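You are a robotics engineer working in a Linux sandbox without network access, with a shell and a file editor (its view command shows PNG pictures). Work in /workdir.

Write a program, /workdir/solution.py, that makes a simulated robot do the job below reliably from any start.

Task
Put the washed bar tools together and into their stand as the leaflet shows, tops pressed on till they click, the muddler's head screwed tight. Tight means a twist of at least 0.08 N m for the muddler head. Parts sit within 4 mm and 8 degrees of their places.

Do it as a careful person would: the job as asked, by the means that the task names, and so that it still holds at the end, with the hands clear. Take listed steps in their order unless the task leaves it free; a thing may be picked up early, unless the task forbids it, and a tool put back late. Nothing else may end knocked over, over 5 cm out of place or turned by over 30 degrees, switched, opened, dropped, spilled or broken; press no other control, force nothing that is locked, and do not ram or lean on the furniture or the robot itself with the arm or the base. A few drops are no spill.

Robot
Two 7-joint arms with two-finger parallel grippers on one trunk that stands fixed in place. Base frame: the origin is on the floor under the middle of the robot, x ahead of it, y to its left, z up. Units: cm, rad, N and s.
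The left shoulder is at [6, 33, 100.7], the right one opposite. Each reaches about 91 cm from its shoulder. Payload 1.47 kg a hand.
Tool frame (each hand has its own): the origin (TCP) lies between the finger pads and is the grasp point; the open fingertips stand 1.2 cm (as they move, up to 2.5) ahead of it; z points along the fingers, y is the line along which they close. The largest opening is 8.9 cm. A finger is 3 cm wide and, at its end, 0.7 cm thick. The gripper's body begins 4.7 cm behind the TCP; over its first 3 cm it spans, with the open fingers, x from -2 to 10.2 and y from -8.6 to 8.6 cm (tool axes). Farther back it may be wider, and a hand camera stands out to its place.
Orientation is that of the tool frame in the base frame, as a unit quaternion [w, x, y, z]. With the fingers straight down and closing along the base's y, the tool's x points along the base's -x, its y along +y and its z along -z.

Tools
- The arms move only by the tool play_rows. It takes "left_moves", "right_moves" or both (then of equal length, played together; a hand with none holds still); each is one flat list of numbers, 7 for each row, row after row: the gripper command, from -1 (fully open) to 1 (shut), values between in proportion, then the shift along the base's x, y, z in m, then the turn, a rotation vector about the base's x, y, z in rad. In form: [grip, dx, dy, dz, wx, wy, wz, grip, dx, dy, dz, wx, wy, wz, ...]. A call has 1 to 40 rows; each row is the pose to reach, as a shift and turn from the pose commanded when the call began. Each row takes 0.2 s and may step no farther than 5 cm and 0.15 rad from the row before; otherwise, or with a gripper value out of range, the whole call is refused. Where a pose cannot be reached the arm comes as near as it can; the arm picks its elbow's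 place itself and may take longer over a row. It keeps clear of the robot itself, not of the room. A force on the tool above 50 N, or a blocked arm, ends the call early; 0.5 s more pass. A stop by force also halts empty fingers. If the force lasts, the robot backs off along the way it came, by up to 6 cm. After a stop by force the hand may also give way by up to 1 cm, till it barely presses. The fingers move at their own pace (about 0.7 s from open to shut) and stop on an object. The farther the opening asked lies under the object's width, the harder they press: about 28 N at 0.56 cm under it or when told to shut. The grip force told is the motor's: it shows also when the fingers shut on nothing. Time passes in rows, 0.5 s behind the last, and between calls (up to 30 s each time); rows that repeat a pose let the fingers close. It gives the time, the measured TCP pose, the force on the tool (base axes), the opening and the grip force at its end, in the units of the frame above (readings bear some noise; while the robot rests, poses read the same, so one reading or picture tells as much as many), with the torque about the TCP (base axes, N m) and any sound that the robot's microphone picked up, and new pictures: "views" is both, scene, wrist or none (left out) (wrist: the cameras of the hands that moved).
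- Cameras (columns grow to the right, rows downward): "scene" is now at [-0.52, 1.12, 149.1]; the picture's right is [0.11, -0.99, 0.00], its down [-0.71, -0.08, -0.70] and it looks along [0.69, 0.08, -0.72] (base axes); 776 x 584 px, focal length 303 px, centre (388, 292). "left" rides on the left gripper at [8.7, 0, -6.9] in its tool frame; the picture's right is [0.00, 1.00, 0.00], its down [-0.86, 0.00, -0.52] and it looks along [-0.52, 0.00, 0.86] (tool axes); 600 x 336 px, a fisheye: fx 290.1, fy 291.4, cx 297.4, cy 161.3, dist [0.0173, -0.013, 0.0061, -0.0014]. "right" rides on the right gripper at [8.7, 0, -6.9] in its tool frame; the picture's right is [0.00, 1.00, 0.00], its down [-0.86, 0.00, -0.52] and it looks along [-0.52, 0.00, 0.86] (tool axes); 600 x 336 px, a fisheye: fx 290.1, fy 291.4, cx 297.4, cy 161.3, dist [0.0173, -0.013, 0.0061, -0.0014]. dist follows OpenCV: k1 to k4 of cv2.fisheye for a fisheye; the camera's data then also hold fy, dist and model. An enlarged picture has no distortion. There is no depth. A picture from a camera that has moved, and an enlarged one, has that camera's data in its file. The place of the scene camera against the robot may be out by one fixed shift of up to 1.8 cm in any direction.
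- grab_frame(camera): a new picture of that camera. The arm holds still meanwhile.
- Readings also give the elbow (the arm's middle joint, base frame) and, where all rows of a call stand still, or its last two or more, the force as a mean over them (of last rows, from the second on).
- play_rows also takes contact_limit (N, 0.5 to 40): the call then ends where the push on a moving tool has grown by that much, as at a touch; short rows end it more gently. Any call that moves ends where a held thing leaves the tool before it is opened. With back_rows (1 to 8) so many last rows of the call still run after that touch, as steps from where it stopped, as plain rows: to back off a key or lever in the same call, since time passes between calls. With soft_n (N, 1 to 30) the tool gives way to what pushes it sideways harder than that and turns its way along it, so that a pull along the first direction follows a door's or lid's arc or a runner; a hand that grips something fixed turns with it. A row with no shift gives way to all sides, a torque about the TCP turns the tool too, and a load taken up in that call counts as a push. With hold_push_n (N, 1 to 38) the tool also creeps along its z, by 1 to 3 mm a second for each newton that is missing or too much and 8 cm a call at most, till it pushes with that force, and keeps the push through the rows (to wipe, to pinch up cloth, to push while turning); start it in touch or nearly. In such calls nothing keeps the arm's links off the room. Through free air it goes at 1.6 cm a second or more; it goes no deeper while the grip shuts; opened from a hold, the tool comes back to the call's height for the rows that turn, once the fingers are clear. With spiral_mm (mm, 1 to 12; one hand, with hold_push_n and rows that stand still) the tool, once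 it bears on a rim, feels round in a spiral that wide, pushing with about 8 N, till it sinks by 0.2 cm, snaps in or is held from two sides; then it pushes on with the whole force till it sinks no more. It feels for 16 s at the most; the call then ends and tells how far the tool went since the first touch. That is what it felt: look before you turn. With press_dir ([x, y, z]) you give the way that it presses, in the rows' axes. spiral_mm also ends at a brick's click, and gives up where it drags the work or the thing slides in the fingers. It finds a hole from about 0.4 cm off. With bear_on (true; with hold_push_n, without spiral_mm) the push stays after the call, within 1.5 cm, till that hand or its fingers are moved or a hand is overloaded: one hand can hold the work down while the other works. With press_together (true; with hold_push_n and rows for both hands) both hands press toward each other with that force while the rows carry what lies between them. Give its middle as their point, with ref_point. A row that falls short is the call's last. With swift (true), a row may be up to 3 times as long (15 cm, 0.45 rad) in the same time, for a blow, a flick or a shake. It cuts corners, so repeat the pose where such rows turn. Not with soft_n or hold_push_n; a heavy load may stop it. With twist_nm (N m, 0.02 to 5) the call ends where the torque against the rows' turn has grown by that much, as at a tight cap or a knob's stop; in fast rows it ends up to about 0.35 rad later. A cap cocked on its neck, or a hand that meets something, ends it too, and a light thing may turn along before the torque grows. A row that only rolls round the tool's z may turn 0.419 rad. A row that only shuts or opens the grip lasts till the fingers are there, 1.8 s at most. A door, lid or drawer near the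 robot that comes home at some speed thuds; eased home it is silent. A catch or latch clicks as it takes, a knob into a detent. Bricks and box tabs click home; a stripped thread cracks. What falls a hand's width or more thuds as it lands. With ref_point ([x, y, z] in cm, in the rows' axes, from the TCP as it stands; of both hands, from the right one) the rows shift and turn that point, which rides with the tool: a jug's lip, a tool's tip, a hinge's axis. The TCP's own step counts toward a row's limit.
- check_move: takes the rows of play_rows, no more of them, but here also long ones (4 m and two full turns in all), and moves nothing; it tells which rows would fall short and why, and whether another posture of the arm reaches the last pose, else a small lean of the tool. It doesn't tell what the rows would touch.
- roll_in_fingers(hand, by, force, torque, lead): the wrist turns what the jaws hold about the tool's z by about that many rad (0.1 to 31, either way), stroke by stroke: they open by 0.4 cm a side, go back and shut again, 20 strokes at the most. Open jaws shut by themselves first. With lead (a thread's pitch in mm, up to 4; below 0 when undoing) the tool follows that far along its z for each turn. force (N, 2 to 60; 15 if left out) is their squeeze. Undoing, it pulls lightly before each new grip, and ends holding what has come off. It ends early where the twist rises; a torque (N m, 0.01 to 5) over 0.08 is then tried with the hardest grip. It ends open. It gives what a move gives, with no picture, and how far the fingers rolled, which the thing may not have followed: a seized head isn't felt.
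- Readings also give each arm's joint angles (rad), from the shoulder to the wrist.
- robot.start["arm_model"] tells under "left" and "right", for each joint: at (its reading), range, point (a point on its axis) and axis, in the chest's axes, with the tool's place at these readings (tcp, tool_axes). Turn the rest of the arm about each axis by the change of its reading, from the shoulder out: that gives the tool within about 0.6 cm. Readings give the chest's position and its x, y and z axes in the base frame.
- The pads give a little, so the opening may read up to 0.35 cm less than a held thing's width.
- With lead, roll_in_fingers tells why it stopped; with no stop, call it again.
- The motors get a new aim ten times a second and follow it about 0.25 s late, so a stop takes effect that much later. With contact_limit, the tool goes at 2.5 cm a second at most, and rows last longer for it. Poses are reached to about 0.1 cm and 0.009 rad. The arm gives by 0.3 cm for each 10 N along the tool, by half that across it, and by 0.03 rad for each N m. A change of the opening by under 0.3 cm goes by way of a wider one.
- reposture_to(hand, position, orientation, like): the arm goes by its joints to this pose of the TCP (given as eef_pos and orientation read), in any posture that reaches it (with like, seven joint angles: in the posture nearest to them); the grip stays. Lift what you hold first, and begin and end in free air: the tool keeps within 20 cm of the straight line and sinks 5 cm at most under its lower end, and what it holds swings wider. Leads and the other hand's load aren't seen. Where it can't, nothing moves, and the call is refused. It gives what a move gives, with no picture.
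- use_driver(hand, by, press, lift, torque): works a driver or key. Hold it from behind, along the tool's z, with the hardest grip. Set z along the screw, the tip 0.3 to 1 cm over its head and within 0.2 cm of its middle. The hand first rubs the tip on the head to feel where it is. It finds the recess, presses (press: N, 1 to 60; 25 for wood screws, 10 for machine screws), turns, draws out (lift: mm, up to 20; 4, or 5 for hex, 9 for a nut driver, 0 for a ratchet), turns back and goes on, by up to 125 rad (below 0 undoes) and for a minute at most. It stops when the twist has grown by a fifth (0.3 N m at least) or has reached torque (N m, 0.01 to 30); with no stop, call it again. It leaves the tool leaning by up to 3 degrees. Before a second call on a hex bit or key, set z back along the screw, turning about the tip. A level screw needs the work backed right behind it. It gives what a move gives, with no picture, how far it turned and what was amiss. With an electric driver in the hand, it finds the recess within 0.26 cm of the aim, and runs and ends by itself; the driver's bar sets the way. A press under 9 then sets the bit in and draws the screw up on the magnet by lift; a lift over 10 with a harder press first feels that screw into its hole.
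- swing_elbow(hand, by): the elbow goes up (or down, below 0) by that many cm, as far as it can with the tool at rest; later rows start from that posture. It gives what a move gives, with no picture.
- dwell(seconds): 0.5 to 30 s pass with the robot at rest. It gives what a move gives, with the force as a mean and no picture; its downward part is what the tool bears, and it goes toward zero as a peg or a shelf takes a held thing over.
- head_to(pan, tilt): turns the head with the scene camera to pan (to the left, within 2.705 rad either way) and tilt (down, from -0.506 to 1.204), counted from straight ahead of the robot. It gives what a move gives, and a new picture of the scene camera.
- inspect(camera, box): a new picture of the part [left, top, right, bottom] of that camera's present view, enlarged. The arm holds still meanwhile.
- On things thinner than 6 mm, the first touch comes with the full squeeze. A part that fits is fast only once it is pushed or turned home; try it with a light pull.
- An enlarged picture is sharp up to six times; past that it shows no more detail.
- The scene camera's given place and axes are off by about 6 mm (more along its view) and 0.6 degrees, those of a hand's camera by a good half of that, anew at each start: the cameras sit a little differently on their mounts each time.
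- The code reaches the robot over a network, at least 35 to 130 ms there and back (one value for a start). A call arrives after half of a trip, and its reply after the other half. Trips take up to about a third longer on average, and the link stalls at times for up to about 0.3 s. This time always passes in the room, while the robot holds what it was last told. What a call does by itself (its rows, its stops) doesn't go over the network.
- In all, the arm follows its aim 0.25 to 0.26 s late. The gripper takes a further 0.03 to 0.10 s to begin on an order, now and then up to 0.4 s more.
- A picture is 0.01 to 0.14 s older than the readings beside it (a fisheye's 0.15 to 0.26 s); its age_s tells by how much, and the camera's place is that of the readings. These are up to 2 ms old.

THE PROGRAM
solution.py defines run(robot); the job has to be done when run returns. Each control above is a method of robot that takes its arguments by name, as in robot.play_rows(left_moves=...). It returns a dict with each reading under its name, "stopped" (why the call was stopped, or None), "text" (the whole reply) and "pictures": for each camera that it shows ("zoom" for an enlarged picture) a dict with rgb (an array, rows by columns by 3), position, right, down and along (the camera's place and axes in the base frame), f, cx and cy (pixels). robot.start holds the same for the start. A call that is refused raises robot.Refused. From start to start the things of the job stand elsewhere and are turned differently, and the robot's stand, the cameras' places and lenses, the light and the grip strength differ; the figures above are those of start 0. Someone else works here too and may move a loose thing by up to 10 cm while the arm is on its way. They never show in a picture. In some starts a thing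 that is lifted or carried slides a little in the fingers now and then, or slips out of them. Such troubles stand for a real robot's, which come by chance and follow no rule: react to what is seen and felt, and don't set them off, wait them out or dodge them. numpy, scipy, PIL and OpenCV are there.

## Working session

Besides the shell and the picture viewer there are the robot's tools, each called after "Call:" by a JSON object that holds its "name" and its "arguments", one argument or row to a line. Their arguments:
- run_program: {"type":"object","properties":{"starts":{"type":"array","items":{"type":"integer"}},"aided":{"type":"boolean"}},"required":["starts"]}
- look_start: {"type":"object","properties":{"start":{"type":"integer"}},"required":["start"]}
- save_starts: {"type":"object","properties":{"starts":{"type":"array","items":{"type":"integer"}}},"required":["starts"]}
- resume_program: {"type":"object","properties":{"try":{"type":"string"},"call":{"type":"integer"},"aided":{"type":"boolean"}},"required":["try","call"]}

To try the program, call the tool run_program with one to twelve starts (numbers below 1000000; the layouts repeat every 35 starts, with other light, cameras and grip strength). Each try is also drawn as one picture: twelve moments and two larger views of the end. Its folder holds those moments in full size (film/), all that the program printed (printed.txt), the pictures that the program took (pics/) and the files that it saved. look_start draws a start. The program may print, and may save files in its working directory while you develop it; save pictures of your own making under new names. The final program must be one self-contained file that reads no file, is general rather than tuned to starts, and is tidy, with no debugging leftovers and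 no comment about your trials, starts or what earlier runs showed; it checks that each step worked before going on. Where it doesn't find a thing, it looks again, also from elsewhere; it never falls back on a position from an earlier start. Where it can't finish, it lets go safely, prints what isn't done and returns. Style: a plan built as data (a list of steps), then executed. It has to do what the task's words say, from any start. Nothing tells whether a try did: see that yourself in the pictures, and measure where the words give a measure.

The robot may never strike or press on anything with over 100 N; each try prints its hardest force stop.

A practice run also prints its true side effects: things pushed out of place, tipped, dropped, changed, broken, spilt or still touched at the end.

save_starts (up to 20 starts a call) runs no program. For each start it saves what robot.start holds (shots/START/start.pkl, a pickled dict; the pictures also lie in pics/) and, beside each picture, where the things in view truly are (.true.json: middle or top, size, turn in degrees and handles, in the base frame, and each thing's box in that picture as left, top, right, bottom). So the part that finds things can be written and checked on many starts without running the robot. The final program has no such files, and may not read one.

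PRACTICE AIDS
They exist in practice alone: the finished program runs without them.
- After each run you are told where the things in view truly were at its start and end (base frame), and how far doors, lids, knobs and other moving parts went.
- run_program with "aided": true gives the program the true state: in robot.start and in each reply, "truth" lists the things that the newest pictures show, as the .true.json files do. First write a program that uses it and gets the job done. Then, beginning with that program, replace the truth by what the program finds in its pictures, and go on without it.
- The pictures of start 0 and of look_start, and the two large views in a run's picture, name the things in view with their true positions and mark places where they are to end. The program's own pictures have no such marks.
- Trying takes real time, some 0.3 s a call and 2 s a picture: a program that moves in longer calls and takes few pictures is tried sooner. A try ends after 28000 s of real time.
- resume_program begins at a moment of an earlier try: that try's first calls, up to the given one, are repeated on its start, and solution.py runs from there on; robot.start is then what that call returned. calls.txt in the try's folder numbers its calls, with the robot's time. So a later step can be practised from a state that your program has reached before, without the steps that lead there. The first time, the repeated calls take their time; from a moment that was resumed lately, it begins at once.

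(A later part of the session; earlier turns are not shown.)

View /tmp/a0.png

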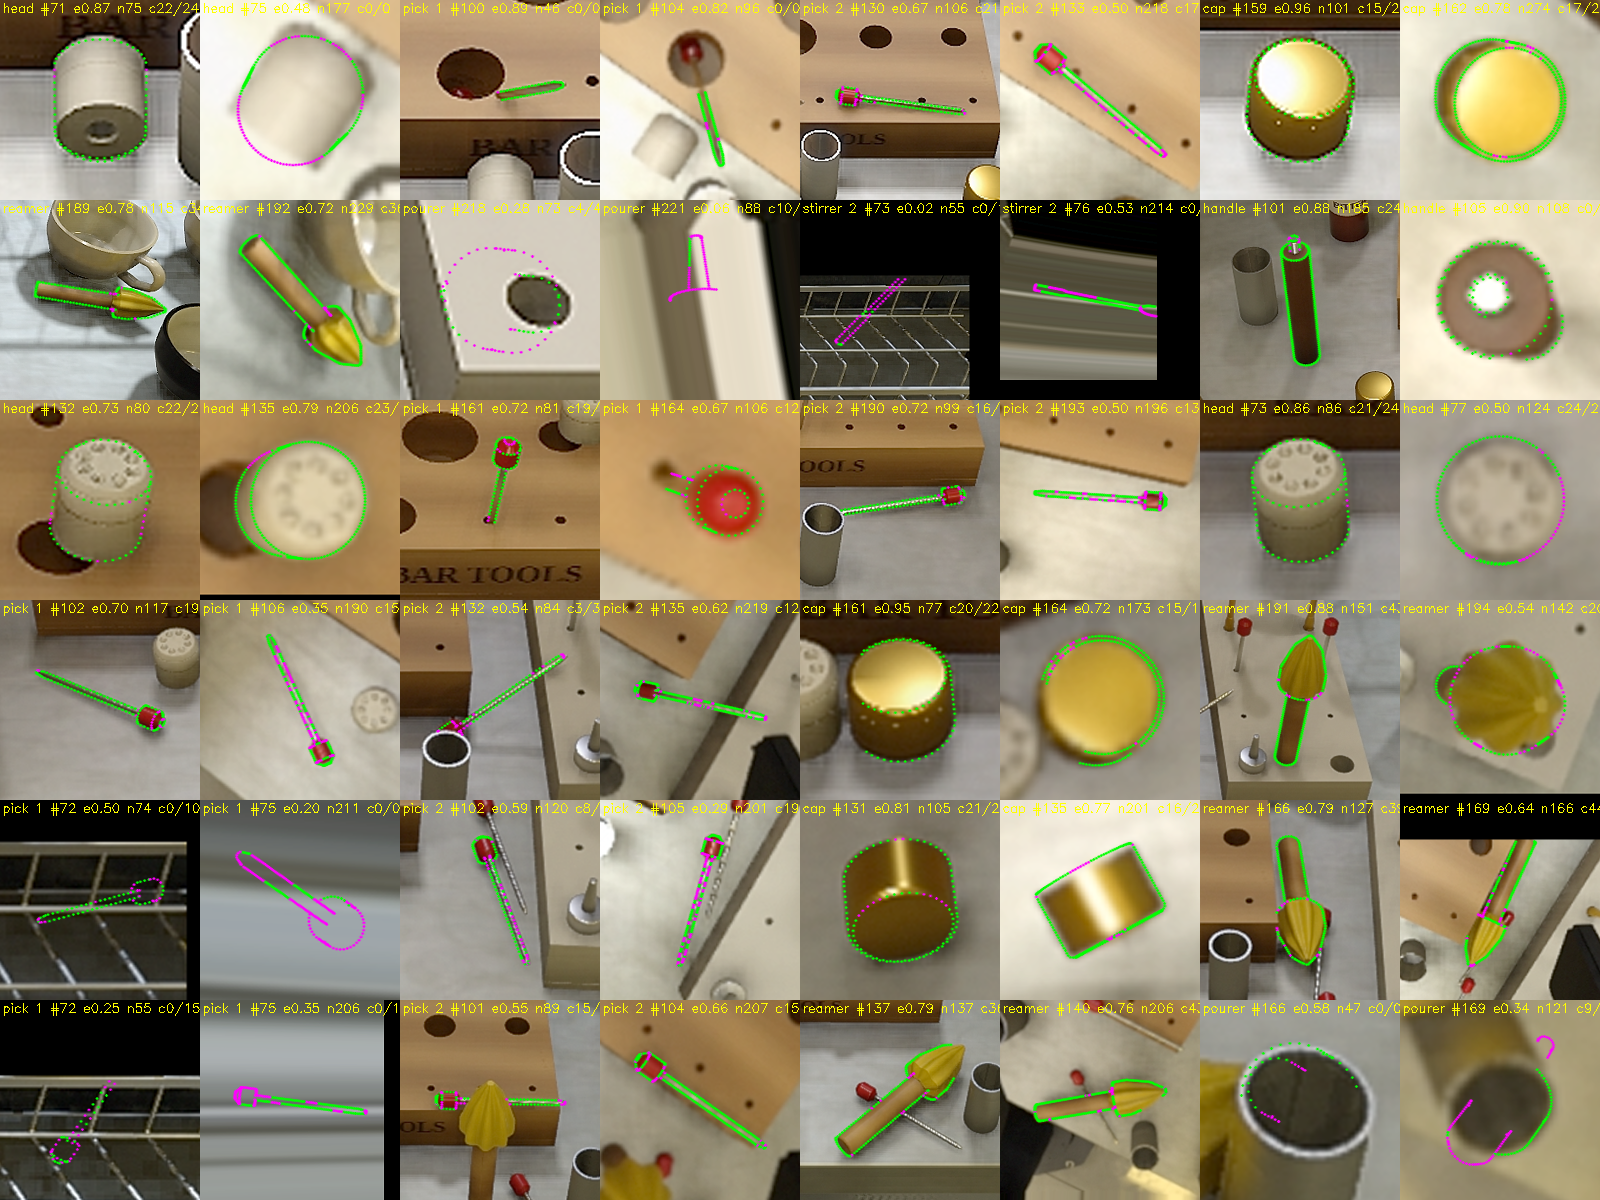

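```bash
cd /workdir/dev; wc -l src/*; cat build.sh; cat ed.py; cat src/p1*; cat src/p2*
```

```text
  175 src/p1_geometry.py
  210 src/p2_arm.py
  247 src/p3_shapes.py
  385 src/p4_vision.py
  284 src/p5_world.py
  286 src/p6_planner.py
  422 src/p7_job.py
   65 src/p8_plan.py
 2074 total
#!/bin/bash
# build.sh [final | extra files...]
cd /workdir/dev
if [ "$1" = final ]; then cat src/p*.py > ../solution.py; else cat src/p*.py hook.py "$@" > ../solution.py; fi
d=bak/$(date +%d_%H%M%S); mkdir -p $d; cp -r src hook.py $d/
python3 -m py_compile ../solution.py && wc -l ../solution.py; rm -rf ../__pycache__
def sub(f,a,b):
    f='/workdir/dev/src/'+f if '/' not in f else f
    s=open(f).read(); assert s.count(a)==1,(f,a[:60],s.count(a)); open(f,'w').write(s.replace(a,b))
def span(f,a,b,new):
    """replace from start of a up to (not including) b; b None = to the end"""
    f='/workdir/dev/src/'+f if '/' not in f else f
    s=open(f).read(); assert s.count(a)==1,(f,a[:60],s.count(a)); i=s.index(a); j=s.index(b,i) if b else len(s); open(f,'w').write(s[:i]+new+s[j:])
"""Assemble the bar tool set in its stand, in the order of the leaflet.

Lengths are in cm and angles in degrees unless a name says otherwise. Every
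part is found by fitting the edges of its known shape to the pictures.
"""
import functools
import itertools
from collections import namedtuple

import cv2
import numpy as np
from scipy.spatial import cKDTree
from scipy.spatial.transform import Rotation

# --------------------------------------------------------------------------
# Geometry
# --------------------------------------------------------------------------

UP = np.array([0.0, 0.0, 1.0])


class Trouble(Exception):
    """A step did not go as planned; the message says what was seen or felt."""


def norm(v):
    return np.sqrt(np.einsum('...i,...i', v, v))


def unit(v):
    return v / (norm(v)[..., None] + 1e-12)


def level(v):
    return np.asarray(v) * [1, 1, 0]


def turn(rotvec):
    """Rotation matrix of a rotation vector (rad)."""
    return cv2.Rodrigues(np.asarray(rotvec, float))[0]


def rotvec(matrix):
    return Rotation.from_matrix(matrix).as_rotvec()


def about_z(degrees):
    return turn([0, 0, np.radians(degrees)])


def about_y(degrees):
    return turn([0, np.radians(degrees), 0])


def bearing(v):
    return np.degrees(np.arctan2(v[1], v[0]))


def wrapped(degrees, period=360):
    return (degrees + period / 2) % period - period / 2


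def fan(step, count):
    """Angles to both sides of 0, smallest first."""
    return sorted(range(-count * step, count * step + 1, step), key=abs)


class Pose:
    """A position p and a rotation matrix R."""

    def __init__(self, p=(0, 0, 0), R=None):
        self.p = np.array(p, float)
        self.R = np.eye(3) if R is None else R

    def __matmul__(self, other):
        return Pose(self.apply(other.p), self.R @ other.R)

    def __add__(self, shift):
        return Pose(self.p + shift, self.R)

    def inverse(self):
        R = np.linalg.inv(self.R)
        return Pose(-R @ self.p, R)

    def apply(self, points):
        return np.asarray(points) @ self.R.T + self.p

    def local(self, points):
        return (np.asarray(points) - self.p) @ self.R

    def at_height(self, z):
        return Pose([self.p[0], self.p[1], z], self.R)

    def turned(self, R, centre):
        return Pose(centre + R @ (self.p - centre), R @ self.R)

    @property
    def axis(self):
        return self.R[:, 2]

    @property
    def tilt(self):
        return np.degrees(np.arccos(np.clip(self.R[2, 2], -1, 1)))

    @property
    def yaw(self):
        return bearing(self.R[:, 1]) - 90


def line(a, b, step, turn_step=0.13):
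    """Poses from a (left out) to b, at most step cm and turn_step rad apart."""
    w = rotvec(b.R @ a.R.T)
    n = int(max(1, np.ceil(norm(b.p - a.p) / step), np.ceil(norm(w) / turn_step)))
    return [Pose(a.p + (b.p - a.p) * i / n, turn(w * i / n) @ a.R) for i in range(1, n + 1)]


def polyline(poses, step, turn_step=0.13):
    return [p for a, b in zip(poses, poses[1:]) for p in line(a, b, step, turn_step)]


def attitude(heading, pitch):
    """Tool axes: fingers leaning from straight down toward heading, camera on top."""
    return about_z(heading) @ about_y(-pitch) @ np.diag([1.0, -1.0, -1.0])


class Boxes:
    """A rigid set of boxes, each given as (centre, axes, half sizes)."""

    def __init__(self, boxes):
        self.centres, self.axes, self.halves = (np.array(x, float) for x in zip(*boxes))
        self._rows = self.axes.transpose(2, 0, 1).copy()
        self._origins, self._halves = (self._rows * self.centres).sum(2)[..., None], self.halves.T[..., None]

    def _local(self, points):
        """The points' coordinates by axis, box and point."""
        return self._rows @ points.T - self._origins

    def distance(self, points):
        """Signed distance from each point to the nearest box."""
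        d = np.abs(self._local(points)) - self._halves
        return (np.sqrt((np.maximum(d, 0) ** 2).sum(0)) + np.minimum(d.max(0), 0)).min(0)

    def hides(self, points, eye, margin=0.0):
        """Which points have a box between them and the eye; the eye's own housing does not count."""
        start, end, half = self._local(points), self._local(eye[None]), self._halves + margin
        a, b = (-half - start) / (end - start + 1e-9), (half - start) / (end - start + 1e-9)
        crossed = np.maximum(np.minimum(a, b).max(0), 0) < np.minimum(np.maximum(a, b).min(0), 1)
        return (crossed & (np.abs(end) > half + 1).any(0)).any(0)

    def bounds(self):
        return self.skin.min(0), self.skin.max(0)

    def skin(self):
        points = []
        for centre, axes, half in zip(self.centres, self.axes, self.halves):
            grid = np.stack(np.meshgrid(*[np.linspace(-h, h, int(1.5 * h) + 2) for h in half]), -1)
            grid = grid.reshape(-1, 3)
            points.append(centre + grid[(np.abs(grid) > half - 1e-6).any(1)] @ axes.T)
        return np.vstack(points)


def box(low, high):
    low, high = np.array(low, float), np.array(high, float)
    return (low + high) / 2, np.eye(3), (high - low) / 2


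def bar(a, b, half_width, half_thickness, across=(1.0, 0.0, 0.0)):
    a, b = np.array(a, float), np.array(b, float)
    along = unit(b - a)
    across = unit(across - (along @ across) * along)
    axes = np.column_stack([across, np.cross(along, across), along])
    return (a + b) / 2, axes, (half_width, half_thickness, norm(b - a) / 2)


# --------------------------------------------------------------------------
# Arms and grippers
# --------------------------------------------------------------------------

FULL_GAP = 8.9
FINGER_HALF_WIDTH = 1.5
EASY_POSTURE = np.array([0.0, -0.2, 0.0, 1.9, 0.0, 1.0, 0.0])
LEVEL_POSTURE = np.array([-0.08, 0.72, 0.66, 1.9, -2.8, 0.9, 2.6])
GAPS = (0, 1, 2.2, 4.5, 6.7, 8.9)


def fingertip(gap):
    """How far the fingertips stand ahead of the TCP."""
    return np.interp(gap, GAPS, (2.45, 2.55, 2.55, 2.45, 2.0, 1.2))


@functools.lru_cache(64)
def gripper(gap):
    """The gripper's shape in the tool frame: fingers, their links, body, camera and wrist."""
    tip, y = fingertip(gap), gap / 2
    link_y = np.interp(gap, GAPS, (5.1, 5.6, 6.2, 7.2, 7.9, 8.6))
    link_z = np.interp(gap, GAPS, (-3.7, -3.9, -4.1, -4.6, -5.6, -6.9))
    boxes = [box([-2.3, -5.1, -8], [2.3, 5.1, -4.7]), box([-3.7, -5.1, -16], [3.7, 5.1, -8]),
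             box([-5.8, -1.6, -12.2], [-3, 1.6, -8.1]), box([-3.8, -3.8, -29], [3.8, 5.5, -16]),
             box([7.4, -1.7, -10], [11.1, 1.7, -6.4]), bar([3.7, 0, -12.5], [9.2, 0, -9], 1.2, 1, (0, 1, 0))]
    for s in (1, -1):
        boxes += [bar([0, s * (y + 0.45), tip], [0, s * (y + 0.45), tip - 2], FINGER_HALF_WIDTH, 0.45),
                  bar([0, s * (y + 0.75), tip - 2], [0, s * (y + 0.75), tip - 5], FINGER_HALF_WIDTH, 0.75),
                  bar([0, s * (y + 1), tip - 4.5], [0, s * (link_y - 0.3), link_z - 0.3], 0.9, 0.6),
                  bar([0, s * (link_y - 0.6), link_z], [0, s * 4.3, -9.5], 0.9, 0.6)]
    return Boxes(boxes)


class Kinematics:
    """One arm's joints, and how they follow the tool."""

    def __init__(self, model, chest):
        self.zero = np.array(model['at'])
        self.low, self.high = np.array(model['range']).T
        self.points = chest.apply(model['point'])
        self.axes = unit(np.array(model['axis'])) @ chest.R.T
        self.tool = chest @ Pose(model['tcp'], np.array(model['tool_axes']).T)
        self.shoulder = self.points[0]

    def forward(self, q):
        """The tool's pose, and a point on and the direction of each joint's axis."""
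        R, t = np.eye(3), np.zeros(3)
        points, axes = np.empty((7, 3)), np.empty((7, 3))
        for i, (point, axis, angle) in enumerate(zip(self.points, self.axes, q - self.zero)):
            points[i], axes[i] = R @ point + t, R @ axis
            R = R @ turn(axis * angle)
            t = points[i] - R @ point
        return Pose(t, R) @ self.tool, points, axes

    def solve(self, pose, q, rounds=60):
        """The joint angles nearest to q that give the pose, or None."""
        for _ in range(rounds):
            tool, points, axes = self.forward(q)
            error = np.r_[(pose.p - tool.p) / 30, rotvec(pose.R @ tool.R.T)]
            if norm(error) < 2e-3:
                return q
            J = np.vstack([np.cross(axes, tool.p - points).T / 30, axes.T])
            dq = J.T @ np.linalg.solve(J @ J.T + 1e-3 * np.eye(6), error)
            q = np.clip(q + dq * min(1, 0.3 / np.abs(dq).max()), self.low, self.high)
        return None

    def limbs(self, q):
        """The shape of the arm from the shoulder to the wrist."""
        tool, points, _ = self.forward(q)
        joints = [points[1], points[3], points[5], tool.apply([0, 0, -24])]
        return Boxes([bar(a, b, 5.5, 5.5, (0.1, 1, 0.1)) for a, b in zip(joints, joints[1:])])

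    def easy(self, q):
        """Whether a posture keeps off the joints' stops and off full stretch."""
        return (q > self.low + 0.08).all() and (q < self.high - 0.08).all() and q[3] > 0.62

    def follow(self, q, poses):
        """The postures along a row of poses, or None where the arm cannot follow smoothly."""
        postures = []
        for pose in poses:
            new = self.solve(pose, q, 8)
            if new is None or not self.easy(new) or np.abs(new - q).max() > 0.6:
                return None
            q = new
            postures.append(q)
        return postures


class Link:
    """The connection to the robot; keeps its newest readings and what it heard."""

    def __init__(self, robot):
        self.robot = robot
        self.readings = robot.start
        self.sounds = []

    def call(self, name, **arguments):
        try:
            reply = getattr(self.robot, name)(**arguments)
        except self.robot.Refused as refusal:
            raise Trouble(f'{name} was refused: {refusal}') from None
        if 'left_eef_pos' in reply:
            self.readings = reply
        for text in reply['text'].splitlines():
            if text.startswith('heard:'):
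                self.sounds += text[6:].replace(',', ' ').split()
        return reply


class Hand:
    """One arm with its gripper, and the thing it holds (load, whose pose in the tool frame is hold)."""

    def __init__(self, link, name):
        start = link.readings
        self.link, self.name = link, name
        self.side = 1 if name == 'left' else -1
        chest = Pose(start['chest position'], np.array(start['chest axes']).T)
        self.arm = Kinematics(start['arm_model'][name], chest)
        self.aim, self.opening = self.pose, FULL_GAP
        self.load, self.hold, self.load_width = None, None, 0
        self.away, self.way_out, self.free_opening, self.origin = False, None, FULL_GAP, None

    def reading(self, what):
        return np.array(self.link.readings[f'{self.name}_{what}'], float)

    @property
    def pose(self):
        w, x, y, z = self.reading('orientation')
        return Pose(self.reading('eef_pos'), Rotation.from_quat([x, y, z, w]).as_matrix())

    @property
    def gap(self):
        return round(float(self.reading('finger_gap')), 2)

    @property
    def joints(self):
        return self.reading('joint angles')

    def heading_to(self, point):
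        return bearing(point - self.arm.shoulder)

    def take(self, thing, pose):
        """Note that the fingers hold the thing, which is at this pose."""
        self.load, self.hold, self.load_width = thing, self.pose.inverse() @ pose, self.gap
        thing.pose = pose

    def _mind_load(self, stopped):
        thing = self.load
        if thing:
            thing.pose = self.pose @ self.hold
            if self.gap < 0.45 * self.load_width or 'left the tool' in (stopped or ''):
                self.load = None
                thing.lose()
                raise Trouble(f'the {thing.name} left the fingers')

    def play(self, poses, opening=None, **options):
        """Pass through the poses, one a row. Returns why it stopped, or None."""
        if opening is not None:
            self.opening = min(opening, FULL_GAP)
        stopped = None
        while poses and not stopped:
            batch, poses = poses[:40], poses[40:]
            rows = [np.r_[1 - 2 * self.opening / FULL_GAP, (pose.p - self.aim.p) / 100,
                          rotvec(pose.R @ self.aim.R.T)] for pose in batch]
            stopped = self.link.call('play_rows', **{f'{self.name}_moves': np.ravel(rows).tolist()},
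                                     **options)['stopped']
            self.aim = self.pose if stopped or 'hold_push_n' in options else batch[-1]
            self._mind_load(stopped)
        return stopped

    def move(self, *poses, opening=None):
        """Go through free air by straight lines, and check that the tool got there."""
        rows = []
        for a, b in zip([self.aim, *poses], poses):
            rows += rows[-1:] + line(a, b, 2.5 if self.load else 4.0)
        stopped = self.play(rows, opening)
        miss = norm(self.pose.p - poses[-1].p)
        if miss > 0.6:
            self.aim = self.pose
        if stopped or miss > 2.0:
            raise Trouble(f'the {self.name} hand stopped: {stopped or "it fell short"}')

    def feel(self, shift, force, step):
        """Go slowly by a shift; True if something was touched on the way."""
        stopped = self.play(line(self.aim, self.aim + shift, step), contact_limit=force)
        if stopped and 'as much as was asked' not in stopped:
            raise Trouble(f'the {self.name} hand stopped: {stopped}')
        return bool(stopped)

    def grip(self, opening):
        self.play([self.aim], opening)

    def trim(self, tip, goal, tolerance=0.05):
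        """Take up the joints' play: bring tip (tool frame) to goal."""
        for _ in range(4):
            error = goal - self.pose.apply(tip)
            if norm(error * [1, 1, 0.25]) < tolerance:
                return
            self.move(self.aim + error * max(0.65, 1 - 0.1 / norm(error)))

    def swing(self, pose, posture):
        """Go to a pose by the joints, ending in the given posture."""
        x, y, z, w = Rotation.from_matrix(pose.R).as_quat()
        stopped = self.link.call('reposture_to', hand=self.name, position=pose.p.tolist(),
                                 orientation=[w, x, y, z], like=list(posture))['stopped']
        self.aim = self.pose if stopped else pose
        self._mind_load(stopped)
        if stopped:
            raise Trouble(f'the {self.name} hand stopped: {stopped}')
```

```bash
cd /workdir/dev; cat src/p3*; cat src/p5*
```

```text
# --------------------------------------------------------------------------
# The shapes of the things
# --------------------------------------------------------------------------

COUNTER = 80.0
HOLE_DEPTH = 3.2


def circle(radius, step):
    """Unit vectors round the z axis, about step apart at this radius."""
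    a = np.linspace(0, 2 * np.pi, int(2 * np.pi * radius / step) + 6, endpoint=False)
    return np.c_[np.cos(a), np.sin(a), np.zeros_like(a)]


# Bounds on log(red / green), log(blue / green) and log(brightness / the picture's median).
COLOURS = {
    'brass': ((0.1, 0.7), (-2.6, -0.6), (-1.6, 9)), 'yellow': ((0.05, 0.45), (-9, -1.25), (-1, 9)),
    'wood': ((0.28, 0.75), (-1.4, -0.5), (-1.5, 0.5)), 'dark wood': ((0.2, 0.9), (-1.1, -0.12), (-9, -0.25)),
    'red glass': ((0.28, 2.0), (-1.3, 0.0), (-9, 0.3)), 'red': ((0.65, 9), (-0.7, 0.2), (-1.2, 9)),
    'cream': ((-0.05, 0.35), (-0.75, 0.05), (-1, 9)), 'white': ((-0.08, 0.25), (-0.55, 0.1), (-0.6, 9)),
    'steel': ((-0.12, 0.24), (-0.55, 0.12), (-1.3, 9)), 'green': ((-9, 0.05), (-9, -0.45), (-9, 9)),
    'black': ((-0.3, 0.4), (-0.6, 0.3), (-9, -0.8)),
}


class Turned:
    """A turned part: its profile (height, radius) from the foot up, the corners (by number) or other circles
    that show all round, its colours as (from height, to height, name), and a blade on its end if it has one.
    """

    def __init__(self, profile, rings=(), colours=(), blade=None):
        self.z, self.r = np.array([(profile[0][0], 0), *profile, (profile[-1][0], 0)], float).T
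        self.z += 1e-5 * np.arange(len(self.z))
        self.rings, self.colours, self.blade = rings, colours, blade
        self.normals = unit(np.c_[np.diff(self.z), -np.diff(self.r)])
        self.skin, self.skin_normals = self._surface(0.45 if self.r.max() < 4 else 0.9)
        self.length, self.radius = self.skin[:, 2].max(), max(self.r.max(), self.skin[:, 1].max())
        self.centre, self.bound = self.length / 2 * UP, np.hypot(self.length / 2, self.radius)

    def radius_at(self, z):
        return np.interp(z, self.z[1:-1], self.r[1:-1], left=0, right=0)

    def sag(self, axes):
        """How far the lowest point lies under the middle, for each direction of the axis."""
        return (norm(axes[:, :2])[:, None] * self.r - axes[:, 2:] * (self.z - self.length / 2)).max(1)

    def depth(self, points):
        """How far each point lies inside."""
        return self.radius_at(points[:, 2]) - norm(points[:, :2])

    def _surface(self, step):
        points, normals = [self.z[-1] * UP[None]], [UP[None]]
        for z0, z1, r0, r1, (out, up) in zip(self.z, self.z[1:], self.r, self.r[1:], self.normals):
            for t in np.linspace(0, 1, int(np.hypot(z1 - z0, r1 - r0) / step) + 1, endpoint=False):
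                r = r0 + t * (r1 - r0)
                c = circle(r, step)
                points.append(r * c + (z0 + t * (z1 - z0)) * UP)
                normals.append(out * c + up * UP)
        if self.blade:
            points.append(self.blade.outward(self.blade.disc.skin))
            normals.append(unit(self.blade.disc.skin_normals @ self.blade.axes.T))
        return np.vstack(points), np.vstack(normals)

    def patches(self, eye):
        """For each band of colour, some points on it that face the eye."""
        facing = self.skin[(unit(eye - self.skin) * self.skin_normals).sum(1) > 0.35]
        for low, high, colour in self.colours:
            points = facing[(facing[:, 2] > low) & (facing[:, 2] < high)]
            yield colour, points[np.linspace(0, len(points) - 1, min(len(points), 24)).astype(int)]

    def edges(self, eye, step):
        """Points on the edges that show from the eye, and the edges' directions."""
        points, tangents = [], []
        reach, facing = np.hypot(eye[0], eye[1]) + 1e-9, np.arctan2(eye[1], eye[0])
        for z0, z1, r0, r1, (out, up) in zip(self.z, self.z[1:], self.r, self.r[1:], self.normals):
            cosine = (r0 - up * (eye[2] - z0) / out) / reach if out > 0.01 else 2
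            if abs(cosine) < 1:
                n = int(np.hypot(z1 - z0, r1 - r0) / step) + 1
                t = (np.arange(n)[:, None] + 0.5) / n
                for a in (facing + np.arccos(cosine), facing - np.arccos(cosine)):
                    c = np.array([np.cos(a), np.sin(a), 0])
                    a0, a1 = r0 * c + z0 * UP, r1 * c + z1 * UP
                    points.append(a0 + t * (a1 - a0))
                    tangents.append(np.tile(unit(a1 - a0), (n, 1)))
        corners = list(zip(self.z[1:-1], self.r[1:-1]))
        for i, (z, r) in enumerate(corners + [ring for ring in self.rings if isinstance(ring, tuple)]):
            c = circle(r, step)
            if i < len(corners) and i not in self.rings:
                front = [out * (c @ eye - r) + up * (eye[2] - z) > 0 for out, up in self.normals[i:i + 2]]
                c = c[front[0] != front[1]]
            points.append(r * c + z * UP)
            tangents.append(np.c_[-c[:, 1], c[:, 0], c[:, 2]])
        points, tangents = np.vstack(points), np.vstack(tangents)
        shown = ~self.hides(points, eye, -0.04)
        points, tangents = points[shown], tangents[shown]
        if self.blade:
            rim, along = self.blade.disc.edges(self.blade.inward(eye), step)
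            points, tangents = np.vstack([points, self.blade.outward(rim)]), np.vstack([tangents, along @ self.blade.axes.T])
        return points, tangents

    def hides(self, points, eye, margin=0.0):
        """Which points have this part between them and the eye."""
        way = unit(eye - points) + 1e-9
        t = (self.z[1:-1] - points[:, 2:]) / way[:, 2:]
        crossings = points[:, None, :2] + t[..., None] * way[:, None, :2]
        hidden = ((t > 0.1) & (norm(crossings) < self.r[1:-1] + margin)).any(1)
        t = -(points[:, :2] * way[:, :2]).sum(1) / (way[:, :2] ** 2).sum(1)
        nearest = points + np.maximum(t, 0.2)[:, None] * way
        radius = self.radius_at(nearest[:, 2])
        hidden |= (radius > 0) & (norm(nearest[:, :2]) < radius + margin)
        if self.blade:
            hidden |= self.blade.disc.hides(self.blade.inward(points), self.blade.inward(eye), margin)
        return hidden


class Blade:
    """A disc or lens, narrowed by a factor, that faces along a part's x with its middle at a height."""

    def __init__(self, disc, narrowing, height):
        self.disc = disc
        self.axes = np.array([[0, 0, 1], [narrowing, 0, 0], [0, 1, 0]], float)
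        self.origin = np.array([-disc.length / 2, 0, height])

    def outward(self, points):
        return points @ self.axes.T + self.origin

    def inward(self, points):
        return (points - self.origin) @ np.linalg.inv(self.axes).T


def lens(half_thickness, radius):
    return Turned([(half_thickness * (np.sin(a) - np.sin(-1.35)), radius * np.cos(a))
                   for a in np.linspace(-1.35, 1.35, 9)])


Hole = namedtuple('Hole', 'x y radius')


class Block:
    """A block with holes in its top; the origin lies in the top, x points away from the robot."""

    def __init__(self, low, high, height, holes):
        self.low, self.high, self.height = np.array(low), np.array(high), height
        self.holes = {name: Hole(*hole) for name, hole in holes.items()}
        self.solid = Boxes([box([*low, -height], [*high, 0])])
        self.skin = self.solid.skin
        self.centre, self.bound = self.solid.centres[0], norm(self.solid.halves[0])

    def seat(self, name, depth):
        """The point that lies this deep in the hole of this name."""
        hole = self.holes[name]
        return np.array([hole.x, hole.y, -depth])

    def depth(self, points):
        """How far each point lies inside."""
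        off_holes = [np.maximum(norm(points[:, :2] - [hole.x, hole.y]) - hole.radius, -HOLE_DEPTH - points[:, 2])
                     for hole in self.holes.values()]
        return np.min([-self.solid.distance(points), *off_holes], 0)

    def patches(self, eye):
        return ()

    def edges(self, eye, step):
        points, tangents = [], []
        for hole in self.holes.values():
            c = circle(hole.radius, step)
            points.append(hole.radius * c + [hole.x, hole.y, 0])
            tangents.append(np.c_[-c[:, 1], c[:, 0], c[:, 2]])
        (x0, y0), (x1, y1) = self.low, self.high
        corners = np.array([[x0, y0, 0], [x1, y0, 0], [x1, y1, 0], [x0, y1, 0]])
        for a, b in zip(corners, np.roll(corners, 1, 0)):
            t = np.linspace(0.02, 0.98, int(norm(b - a) / step / 2))[:, None]
            points.append(a + t * (b - a))
            tangents.append(np.tile(unit(b - a), (len(t), 1)))
        return np.vstack(points), np.vstack(tangents)

    def hides(self, points, eye, margin=0.0):
        return self.solid.hides(points, eye, -0.03)


SYRUP = [(0, 2.5), (10.7, 2.5), (13.3, 1.25), (15.3, 1.25)]
SHAPES = {
    'stand': Block((-8.2, -14.6), (7.8, 11.0), height=4.0, holes={
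        'body': (3.4, 7.2, 2.6), 'julep': (6, 0, 0.66), 'stirrer 1': (6, -6.8, 0.5), 'stirrer 2': (6, -12.2, 0.5),
        'bottle': (0, 0, 2.0), 'handle': (0, -6.4, 1.2), 'reamer': (0, -12.2, 0.95),
        'large thimble': (-5.2, 8.2, 1.8), 'small thimble': (-5.8, 3.0, 1.4), 'pick 1': (-6.2, -2.0, 0.265),
        'pick 2': (-6.2, -5.6, 0.265), 'pick 3': (-6.2, -9.2, 0.265), 'pick 4': (-6.2, -12.8, 0.265)}),
    'rack': Block((-23.7, -5.5), (1.75, 5.5), height=3.8, holes={
        'julep': (0, 0, 0.66), 'stirrer 1': (-6.05, 3.5, 0.5), 'stirrer 2': (-6.05, -3.5, 0.5),
        'pick 1': (-16.9, 3.5, 0.265), 'pick 2': (-16.9, -3.5, 0.265), 'pick 3': (-11.5, 3.5, 0.265),
        'pick 4': (-11.5, -3.5, 0.265), 'pourer': (-22.0, 3.5, 0.68), 'spare': (-22.0, -3.5, 0.9)}),
    'body': Turned([(0, 2.27), (9.8, 2.83)], [1], [(1, 9.5, 'brass')]),
    'top': Turned([(0, 2.36), (0.65, 2.4), (0.7, 2.8), (1.5, 2.85), (2.3, 2.65), (3.0, 2.35), (3.7, 1.27),
                   (4.95, 1.27), (5.1, 1.12)], [8], [(1, 5.2, 'brass')]),
    'cap': Turned([(0, 1.57), (2.0, 1.57), (2.1, 1.44)], [2], [(0.3, 2.2, 'brass')]),
    'bottle': Turned([(0, 1.9), (5.7, 1.9), (6.8, 1.68), (7.85, 1.05), (9.6, 1.05)], [1, 4, (3.3, 1.9), (9.6, 0.66)],
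                     [(0.3, 3.1, 'red glass'), (3.5, 5.5, 'cream'), (5.9, 9.5, 'red glass')]),
    'pourer': Turned([(0, 0.43), (0.2, 0.55), (1.3, 0.55), (1.3, 1.02), (2.3, 1.02), (2.3, 0.38), (4.5, 0.2)], [4, 6],
                     [(1.4, 4.6, 'steel')]),
    'handle': Turned([(0, 1.1), (12.33, 1.1), (12.43, 1.05), (12.43, 0.38), (13.7, 0.38), (13.8, 0.31)], [2, 5],
                     [(0.5, 12, 'dark wood')]),
    'head': Turned([(0, 1.35), (2.3, 1.35), (2.6, 1.12)], [1], [(0.3, 2.7, 'white')]),
    'reamer': Turned([(0, 0.83), (8, 0.83), (8, 1.62), (9.2, 1.62), (11.3, 1.05), (12.6, 0.2)], [],
                     [(0.5, 7.5, 'wood'), (8.2, 12.4, 'yellow')]),
    'large thimble': Turned([(0, 1.7), (6.6, 1.7)], [1], [(0.5, 6.5, 'steel')]),
    'small thimble': Turned([(0, 1.3), (5.4, 1.3)], [1], [(0.5, 5.3, 'steel')]),
    'pick': Turned([(0, 0.1), (0.5, 0.17), (7.65, 0.17), (7.65, 0.59), (8.65, 0.59), (9, 0.24)], [4, 5],
                   [(7.9, 9.1, 'red')]),
    'stirrer': Turned([(0, 0.4), (4.1, 0.4), (4.5, 0.27), (15.2, 0.27)], [], [(0.5, 18.5, 'brass')],
                      Blade(lens(0.25, 1.8), 0.6, 16.9)),
    'julep': Turned([(0, 0.42), (0.15, 0.57), (8.4, 0.57), (9, 0.35)], [], [(0.5, 8.5, 'black')],
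                    Blade(Turned([(0, 2.48), (0.2, 2.48)], [0, 1]), 1, 11.5)),
    'red syrup': Turned(SYRUP, [(5.3, 2.5), (9.1, 2.5)], [(0.3, 4.5, 'red glass'), (9.5, 12.5, 'red glass')]),
    'green syrup': Turned(SYRUP, [(5.3, 2.5), (9.1, 2.5)], [(0.3, 4.5, 'green'), (9.5, 12.5, 'green')]),
    'carafe': Turned([(0, 5.15), (3, 5.45), (11.1, 3.55), (11.1, 5.1), (11.6, 5.1), (11.6, 1.95), (18.75, 5.7)],
                     [4, 6], [(12, 18.7, 'cream')]),
    'kettle': Turned([(0, 8.8), (2, 8.8), (2, 8.1), (21.3, 5.9), (23.8, 2)], [1, 3], [(0.2, 1.9, 'black')]),
    'cup': Turned([(0, 3), (2.5, 4.7), (6.45, 5.5)], [2]),
}


class Thing:
    """A named thing and where it is believed to be (None while that is unknown).

    A faint thing is one that was missed in a picture although it had not moved. A block's pose follows the
    close views of the hand that works at it; its anchor is where the head sees it.
    """

    def __init__(self, name, pose=None):
        self.name, self.pose, self.last_pose, self.anchor = name, pose, None, None
        self.faint, self.searches = False, 0
        self.kind = name.rstrip(' 1234')
        self.shape = SHAPES[self.kind]

    @property
    def middle(self):
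        return self.pose.apply(self.shape.centre)

    def cloud(self):
        return self.pose.apply(self.shape.skin)

    def lose(self):
        self.last_pose, self.pose, self.searches = self.pose, None, 0

    def on_counter(self):
        return isinstance(self.shape, Turned) and self.cloud()[:, 2].min() < COUNTER + 0.3


# --------------------------------------------------------------------------
# Keeping track of where things are
# --------------------------------------------------------------------------

LOOSE = ('body', 'top', 'cap', 'bottle', 'handle', 'head', 'reamer', 'large thimble', 'small thimble')
RACKED = ('stirrer 1', 'stirrer 2', 'julep', 'pourer', 'pick 1', 'pick 2', 'pick 3', 'pick 4')
# Other things that may stand near, with the corners of the part of the counter to search, from the stand.
LEFT, BACK, RIGHT = ((-22, 20), (20, 55)), ((10, -30), (36, 35)), ((-22, -68), (22, -38))
BYSTANDERS = {'red syrup': LEFT, 'green syrup': LEFT, 'carafe': BACK, 'kettle': BACK, 'cup 1': RIGHT, 'cup 2': RIGHT}
# Parts that go on other parts: the host, the height of the part's foot on it, and how deep the two overlap.
MOUNTS = {'top': ('body', 8.9, 0.9), 'cap': ('top', 3.7, 1.45), 'pourer': ('bottle', 8.3, 1.3),
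          'head': ('handle', 12.9, 0.9)}
WORK_AREA = (np.array([-22.0, -44.0]), np.array([22.0, 44.0]))
SLENDER = ('pick', 'stirrer', 'julep')
SURE, GOOD, LIKELY, DOUBTFUL = 0.72, 0.65, 0.5, 0.33


class Goal(namedtuple('Goal', 'base point depth')):
    """Where a part's foot is to rest: a point of its base (None for the counter), that deep under the rim."""

    @property
    def pose(self):
        if not self.base:
            return Pose(self.point)
        return Pose(self.base.pose.apply(self.point), about_z(self.base.pose.yaw))

    @property
    def host(self):
        return self.base if self.base and isinstance(self.base.shape, Turned) else None


class Eyes:
    """The three cameras."""

    def __init__(self, link, hands):
        self.link, self.hands = link, {hand.name: hand for hand in hands}
        self.cameras = {'scene': Camera('scene', 1.5), **{name: Camera(name, 0.4) for name in self.hands}}
        self.plain = {name: self._view(name, picture) for name, picture in link.readings['pictures'].items()}
        self.on_tool = {name: hand.pose.inverse() @ self.plain[name].stated for name, hand in self.hands.items()}

    def _view(self, name, picture):
        limbs = [(hand.pose, gripper(hand.gap), 0.03 if hand.name == name else 0.3) for hand in self.hands.values()]
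        limbs += [(Pose(), hand.arm.limbs(hand.joints), 1.0) for hand in self.hands.values() if hand.name != name]
        return View(picture, self.cameras[name], limbs)

    def turn_head(self, pan, tilt):
        self.plain['scene'] = self._view('scene', self.link.call('head_to', pan=pan, tilt=tilt)['pictures']['scene'])
        return self.plain['scene']

    def steady(self):
        self.link.call('dwell', seconds=0.5)

    def whole(self, name):
        return self._view(name, self.link.call('grab_frame', camera=name)['pictures'][name])

    def part(self, name, frame):
        reply = self.link.call('inspect', camera=name, box=[int(x) for x in frame])
        return self._view(name, reply['pictures']['zoom'])

    def zoom(self, name, points):
        """An enlarged picture that takes in the points."""
        plain = self.plain[name]
        place = self.hands[name].pose @ self.on_tool[name] if name in self.hands else plain.stated
        uv = np.clip(plain.project(points, place @ plain.camera.mount), 0, plain.size)
        size = np.clip(np.ptp(uv, axis=0) + 10, 120, plain.size)
        corner = np.clip((uv.min(0) + uv.max(0) - size) / 2, 0, plain.size - size)
        return self.part(name, (*corner, *(corner + size)))

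    def aim_at(self, hand, point, heading, pitch, height):
        """The tool pose at this height from which the hand's camera sees the point above the fingers."""
        camera = Pose(R=attitude(heading, pitch)) @ self.on_tool[hand.name]
        ray = camera.R @ [0, -0.15, 1]
        return Pose(point + ray * (height + camera.p[2] - point[2]) / ray[2] - camera.p, attitude(heading, pitch))


def corners(low, high):
    return np.array(list(itertools.product(*zip(low, high))), float)


def around(point, reach):
    return point + corners([-reach] * 3, [reach] * 3)


def lattice(low, high, step):
    """The middles of level square tiles that cover a rectangle."""
    counts = np.maximum(1, np.ceil((high - low) / step))
    xs, ys = ((a + b) / 2 + step * (np.arange(n) - (n - 1) / 2) for a, b, n in zip(low, high, counts))
    return [np.array([x, y]) for x in xs for y in ys]


class World:
    """All things, and how they are found and followed in the pictures."""

    def __init__(self, hands):
        self.hands = hands
        self.things = {name: Thing(name) for name in ('stand', 'rack', *LOOSE, *RACKED, *BYSTANDERS)}
        self.stand, self.rack = self['stand'], self['rack']

    def __getitem__(self, name):
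        return self.things[name]

    def known(self, *but):
        return [thing for thing in self.things.values() if thing.pose and thing not in but]

    def missing(self):
        """The things of the job that are not found, and any other that was seen before and has gone."""
        return [thing for thing in self.things.values()
                if not thing.pose and (thing.name not in BYSTANDERS or thing.last_pose)]

    def area(self, margin=0.0):
        return self.stand.pose.p[:2] + WORK_AREA[0] - margin, self.stand.pose.p[:2] + WORK_AREA[1] + margin

    def goal(self, thing):
        """Where a part is to end."""
        if thing.name in MOUNTS:
            host, height, depth = MOUNTS[thing.name]
            return Goal(self[host], height * UP, depth)
        return Goal(self.stand, self.stand.shape.seat(thing.name, HOLE_DEPTH), HOLE_DEPTH)

    def rack_seat(self, thing):
        depth = MOUNTS[thing.name][2] if thing.name in MOUNTS else HOLE_DEPTH
        return Goal(self.rack, self.rack.shape.seat(thing.name, depth), depth)

    def homes(self, thing):
        """The seats in which a part may be found."""
        goals = [self.goal(thing)] if thing.name in LOOSE + RACKED else []
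        goals += [self.rack_seat(thing)] if thing.name in RACKED else []
        return [goal for goal in goals if goal.base.pose]

    def in_place(self, thing):
        goal = self.goal(thing)
        if not (thing.pose and goal.base.pose) or (goal.host and not self.in_place(goal.host)):
            return False
        off = thing.pose.p - goal.pose.p
        return (norm(level(off)) < 0.35 and -0.7 < off[2] < 0.35 and thing.pose.tilt < 7
                and (not thing.shape.blade or abs(wrapped(thing.pose.yaw - goal.pose.yaw, 180)) < 7))

    def sunk(self, thing):
        """How far a thing must rise to come out of whatever it stands in."""
        foot = thing.pose.p
        rims = [other.cloud()[:, 2].max() for other in self.known(thing)
                if other.pose.p[2] < foot[2] + HOLE_DEPTH + 1 and (
                    other.shape.solid.distance(other.pose.local(foot[None]))[0] < 0 if isinstance(other.shape, Block)
                    else other.pose.p[2] < foot[2] - 1 and norm(level(foot - other.pose.p)) < 1)]
        return max(0, max(rims, default=0) - foot[2])

    def refit(self, thing, views, pose=None, reaches=(0.35, 0.2, 0.1, 0.06)):
        """Fit a thing that rests at about this pose, with the freedom that its support leaves it."""
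        pose, others, slender = pose or thing.pose, self.known(thing), thing.kind in SLENDER
        if isinstance(thing.shape, Block):
            doubt = (1, 1, 0, 0, 0, 0.1)
        elif pose.tilt > 12:
            doubt = (1, 1, 0.15, 0.1, 0.1, 0.3)
        elif pose.p[2] < COUNTER + 0.3:
            doubt = (1, 1, 0, 0, 0, 0)
        elif slender:
            doubt = (0.1, 0.1, 0, 0.05, 0.05, 0.3 if thing.shape.blade else 0)
        else:
            doubt = (0.15, 0.15, 0, 0.01, 0.01, 0)
        best = fit(thing.shape, pose, views, doubt, reaches, others)
        if slender and pose.tilt < 12 and best.score < GOOD:
            pivot = pose.apply(HOLE_DEPTH / 2 * UP)
            upright = Pose(pivot - HOLE_DEPTH / 2 * UP, about_z(pose.yaw))
            leaning = [upright.turned(turn(0.07 * way), pivot) for way in circle(0.7, 1)]
            best = best_of([best, *(fit(thing.shape, start, views, doubt, reaches, others) for start in leaning)])
        return best

    def move_block(self, block, pose):
        """Note a block's new pose; what stands in it goes along."""
        held, change = [hand.load for hand in self.hands], pose @ block.pose.inverse()
        riders = [thing for thing in self.known(block, *held) if not thing.on_counter()
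                  and block.shape.solid.distance(block.pose.local(thing.pose.at_height(COUNTER + 1).p[None]))[0] < 0]
        for thing in (block, *riders):
            thing.pose = change @ thing.pose

    def follow_block(self, block, view):
        """Refit a block in a close view."""
        others, shifts = self.known(block), square(0.6, 0.05)
        scores = scan(view, block.shape, block.anchor, shifts, others, spacing=6) - 0.6 * norm(shifts) ** 2
        found = fit(block.shape, block.anchor + shifts[scores.argmax()], [view], (0.2, 0.2, 0, 0, 0, 0), (0.1, 0.06),
                    others)
        self.move_block(block, found.pose if found.score > LIKELY else block.anchor)

    def track_block(self, block, views):
        """Follow a block in the head's views, even if it has been moved far."""
        self.move_block(block, block.anchor)
        found = self.refit(block, views)
        pose = found.pose if found.score > LIKELY else self.find_block(block, views, *self.area())
        if pose and norm(pose.apply(block.shape.skin) - block.cloud()).max() > 0.3:
            block.anchor, block.faint = pose, False
            self.move_block(block, pose)

    def refit_load(self, hand, views):
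        """Find how the load sits in the fingers, where it may have slid or swung."""
        thing, tool = hand.load, hand.pose
        pose = tool @ hand.hold
        pinch = pose.apply(pose.local(tool.apply([0, 0, 1.5]))[2] * UP)
        across = unit(np.cross(tool.R[:, 1], pose.axis))
        frame = Pose(pinch, np.column_stack([across, np.cross(pose.axis, across), pose.axis]))

        def attempt(slide, swing, play=0.5):
            start = frame @ Pose(slide * UP, about_y(swing)) @ frame.inverse() @ pose
            doubt = (0.5, 0.1, play, 0.03, 0.2 if thing.kind in SLENDER else 0.4 * play + 0.01,
                     0.4 if thing.shape.blade else 0)
            return fit(thing.shape, start, views, doubt, (0.3, 0.15, 0.08, 0.05), self.known(thing), frame)

        unmoved, best = attempt(0, 0, play=0.01), attempt(0, 0)
        if unmoved.score < SURE:
            best = best_of(attempt(*start) for start in itertools.product((0.4, 0, -0.4, -0.8, -1.2, -1.7), fan(5, 1)))
        if best.score < LIKELY:
            best = best_of([best, *(attempt(*start) for start in itertools.product((0, -0.6, -1.2), fan(6, 4)[3:]))])
        if best.score < unmoved.score + 0.04:
            best = unmoved
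        if best.score > DOUBTFUL:
            hand.hold, thing.pose = tool.inverse() @ best.pose, best.pose

    def shows(self, thing, view):
        """Whether enough of a thing is in view to tell if it is there."""
        others = self.known(thing)
        blocks = [other for other in others if isinstance(other.shape, Block)]
        edges = thing.pose.apply(thing.shape.edges(thing.pose.local(view.pose.p), 0.4)[0])
        above_holes = np.all([block.shape.solid.distance(block.pose.local(edges)) > 0 for block in blocks], 0)
        seen = view.clear(edges[above_holes], others)
        return len(seen) and seen.mean() > 0.55 and len(view.outline(thing.shape, thing.pose, others)[0]) > 25

    def check(self, things, views):
        """Follow those of the things that should show in the views; returns the ones that are not there."""
        gone = []
        for thing in things:
            telling = [view for view in views if not thing.faint and self.shows(thing, view)]
            if telling and max(likeness(thing.shape, thing.pose, [v], self.known(thing)) for v in telling) < DOUBTFUL:
                best = best_of(self.refit(thing, [view]) for view in telling)
                if best.score < DOUBTFUL:
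                    gone.append(thing)
                elif best.score > LIKELY and thing.on_counter():
                    thing.pose = best.pose
        return gone

    def on_counter(self):
        held = [hand.load for hand in self.hands]
        return [thing for thing in self.known(*held) if thing.on_counter()]

    def collides(self, thing, pose):
        cloud = pose.apply(thing.shape.skin)
        return any((other.shape.depth(other.pose.local(cloud)) > 0.3).mean() > 0.03
                   or norm(pose.apply(thing.shape.centre) - other.middle) < 1.5 for other in self.known(thing))

    def assign(self, guesses, views):
        """Give things their places, surest first. guesses is a list of (thing, pose)."""
        fits = [(thing, self.refit(thing, views, pose, (0.4, 0.2, 0.1))) for thing, pose in guesses]
        for thing, found in sorted(fits, key=lambda f: -f[1].score):
            stayed = bool(thing.last_pose) and norm(found.pose.p - thing.last_pose.p) < 0.6
            enough = DOUBTFUL if stayed or (thing.name in BYSTANDERS and not thing.last_pose) else LIKELY
            if not thing.pose and found.score > enough and not self.collides(thing, found.pose):
                thing.pose, thing.faint = found.pose, stayed

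    def search_area(self, thing):
        """The corners of the part of the counter where a missing thing may be."""
        low, high = self.area()
        if not thing.last_pose:
            return low, high
        near = thing.last_pose.p[:2] - 14, thing.last_pose.p[:2] + 14
        return near if thing.name in BYSTANDERS else (np.minimum(low, near[0]), np.maximum(high, near[1]))

    def standing_guesses(self, thing, views, low, high):
        """Where within a rectangle a thing may stand on the counter, as judged from each view."""
        guesses = []
        for view in views:
            close = view.camera.name != 'scene'
            tile = 4 if close else max(7, 2 * thing.shape.radius)
            poses = [Pose([*xy, COUNTER]) for xy in lattice(low, high, tile)
                     if not close or norm(xy - view.pose.p[:2]) < 15]
            guesses += proposals(thing.shape, poses, tile / 2, [view], self.known(), 1 if close else 2)
        return [(thing, pose) for pose in guesses]

    def find_block(self, block, views, low, high):
        """The pose of a block within a rectangle, or None."""
        poses = [Pose([*xy, COUNTER + block.shape.height], about_z(yaw))
                 for xy in lattice(low, high, 10) for yaw in fan(3, 5)]
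        best = best_of(self.refit(block, views, pose, (0.8, 0.4, 0.2))
                       for pose in proposals(block.shape, poses, 5, views, self.known(block), 3))
        return best.pose if best.score > 0.4 else None
```

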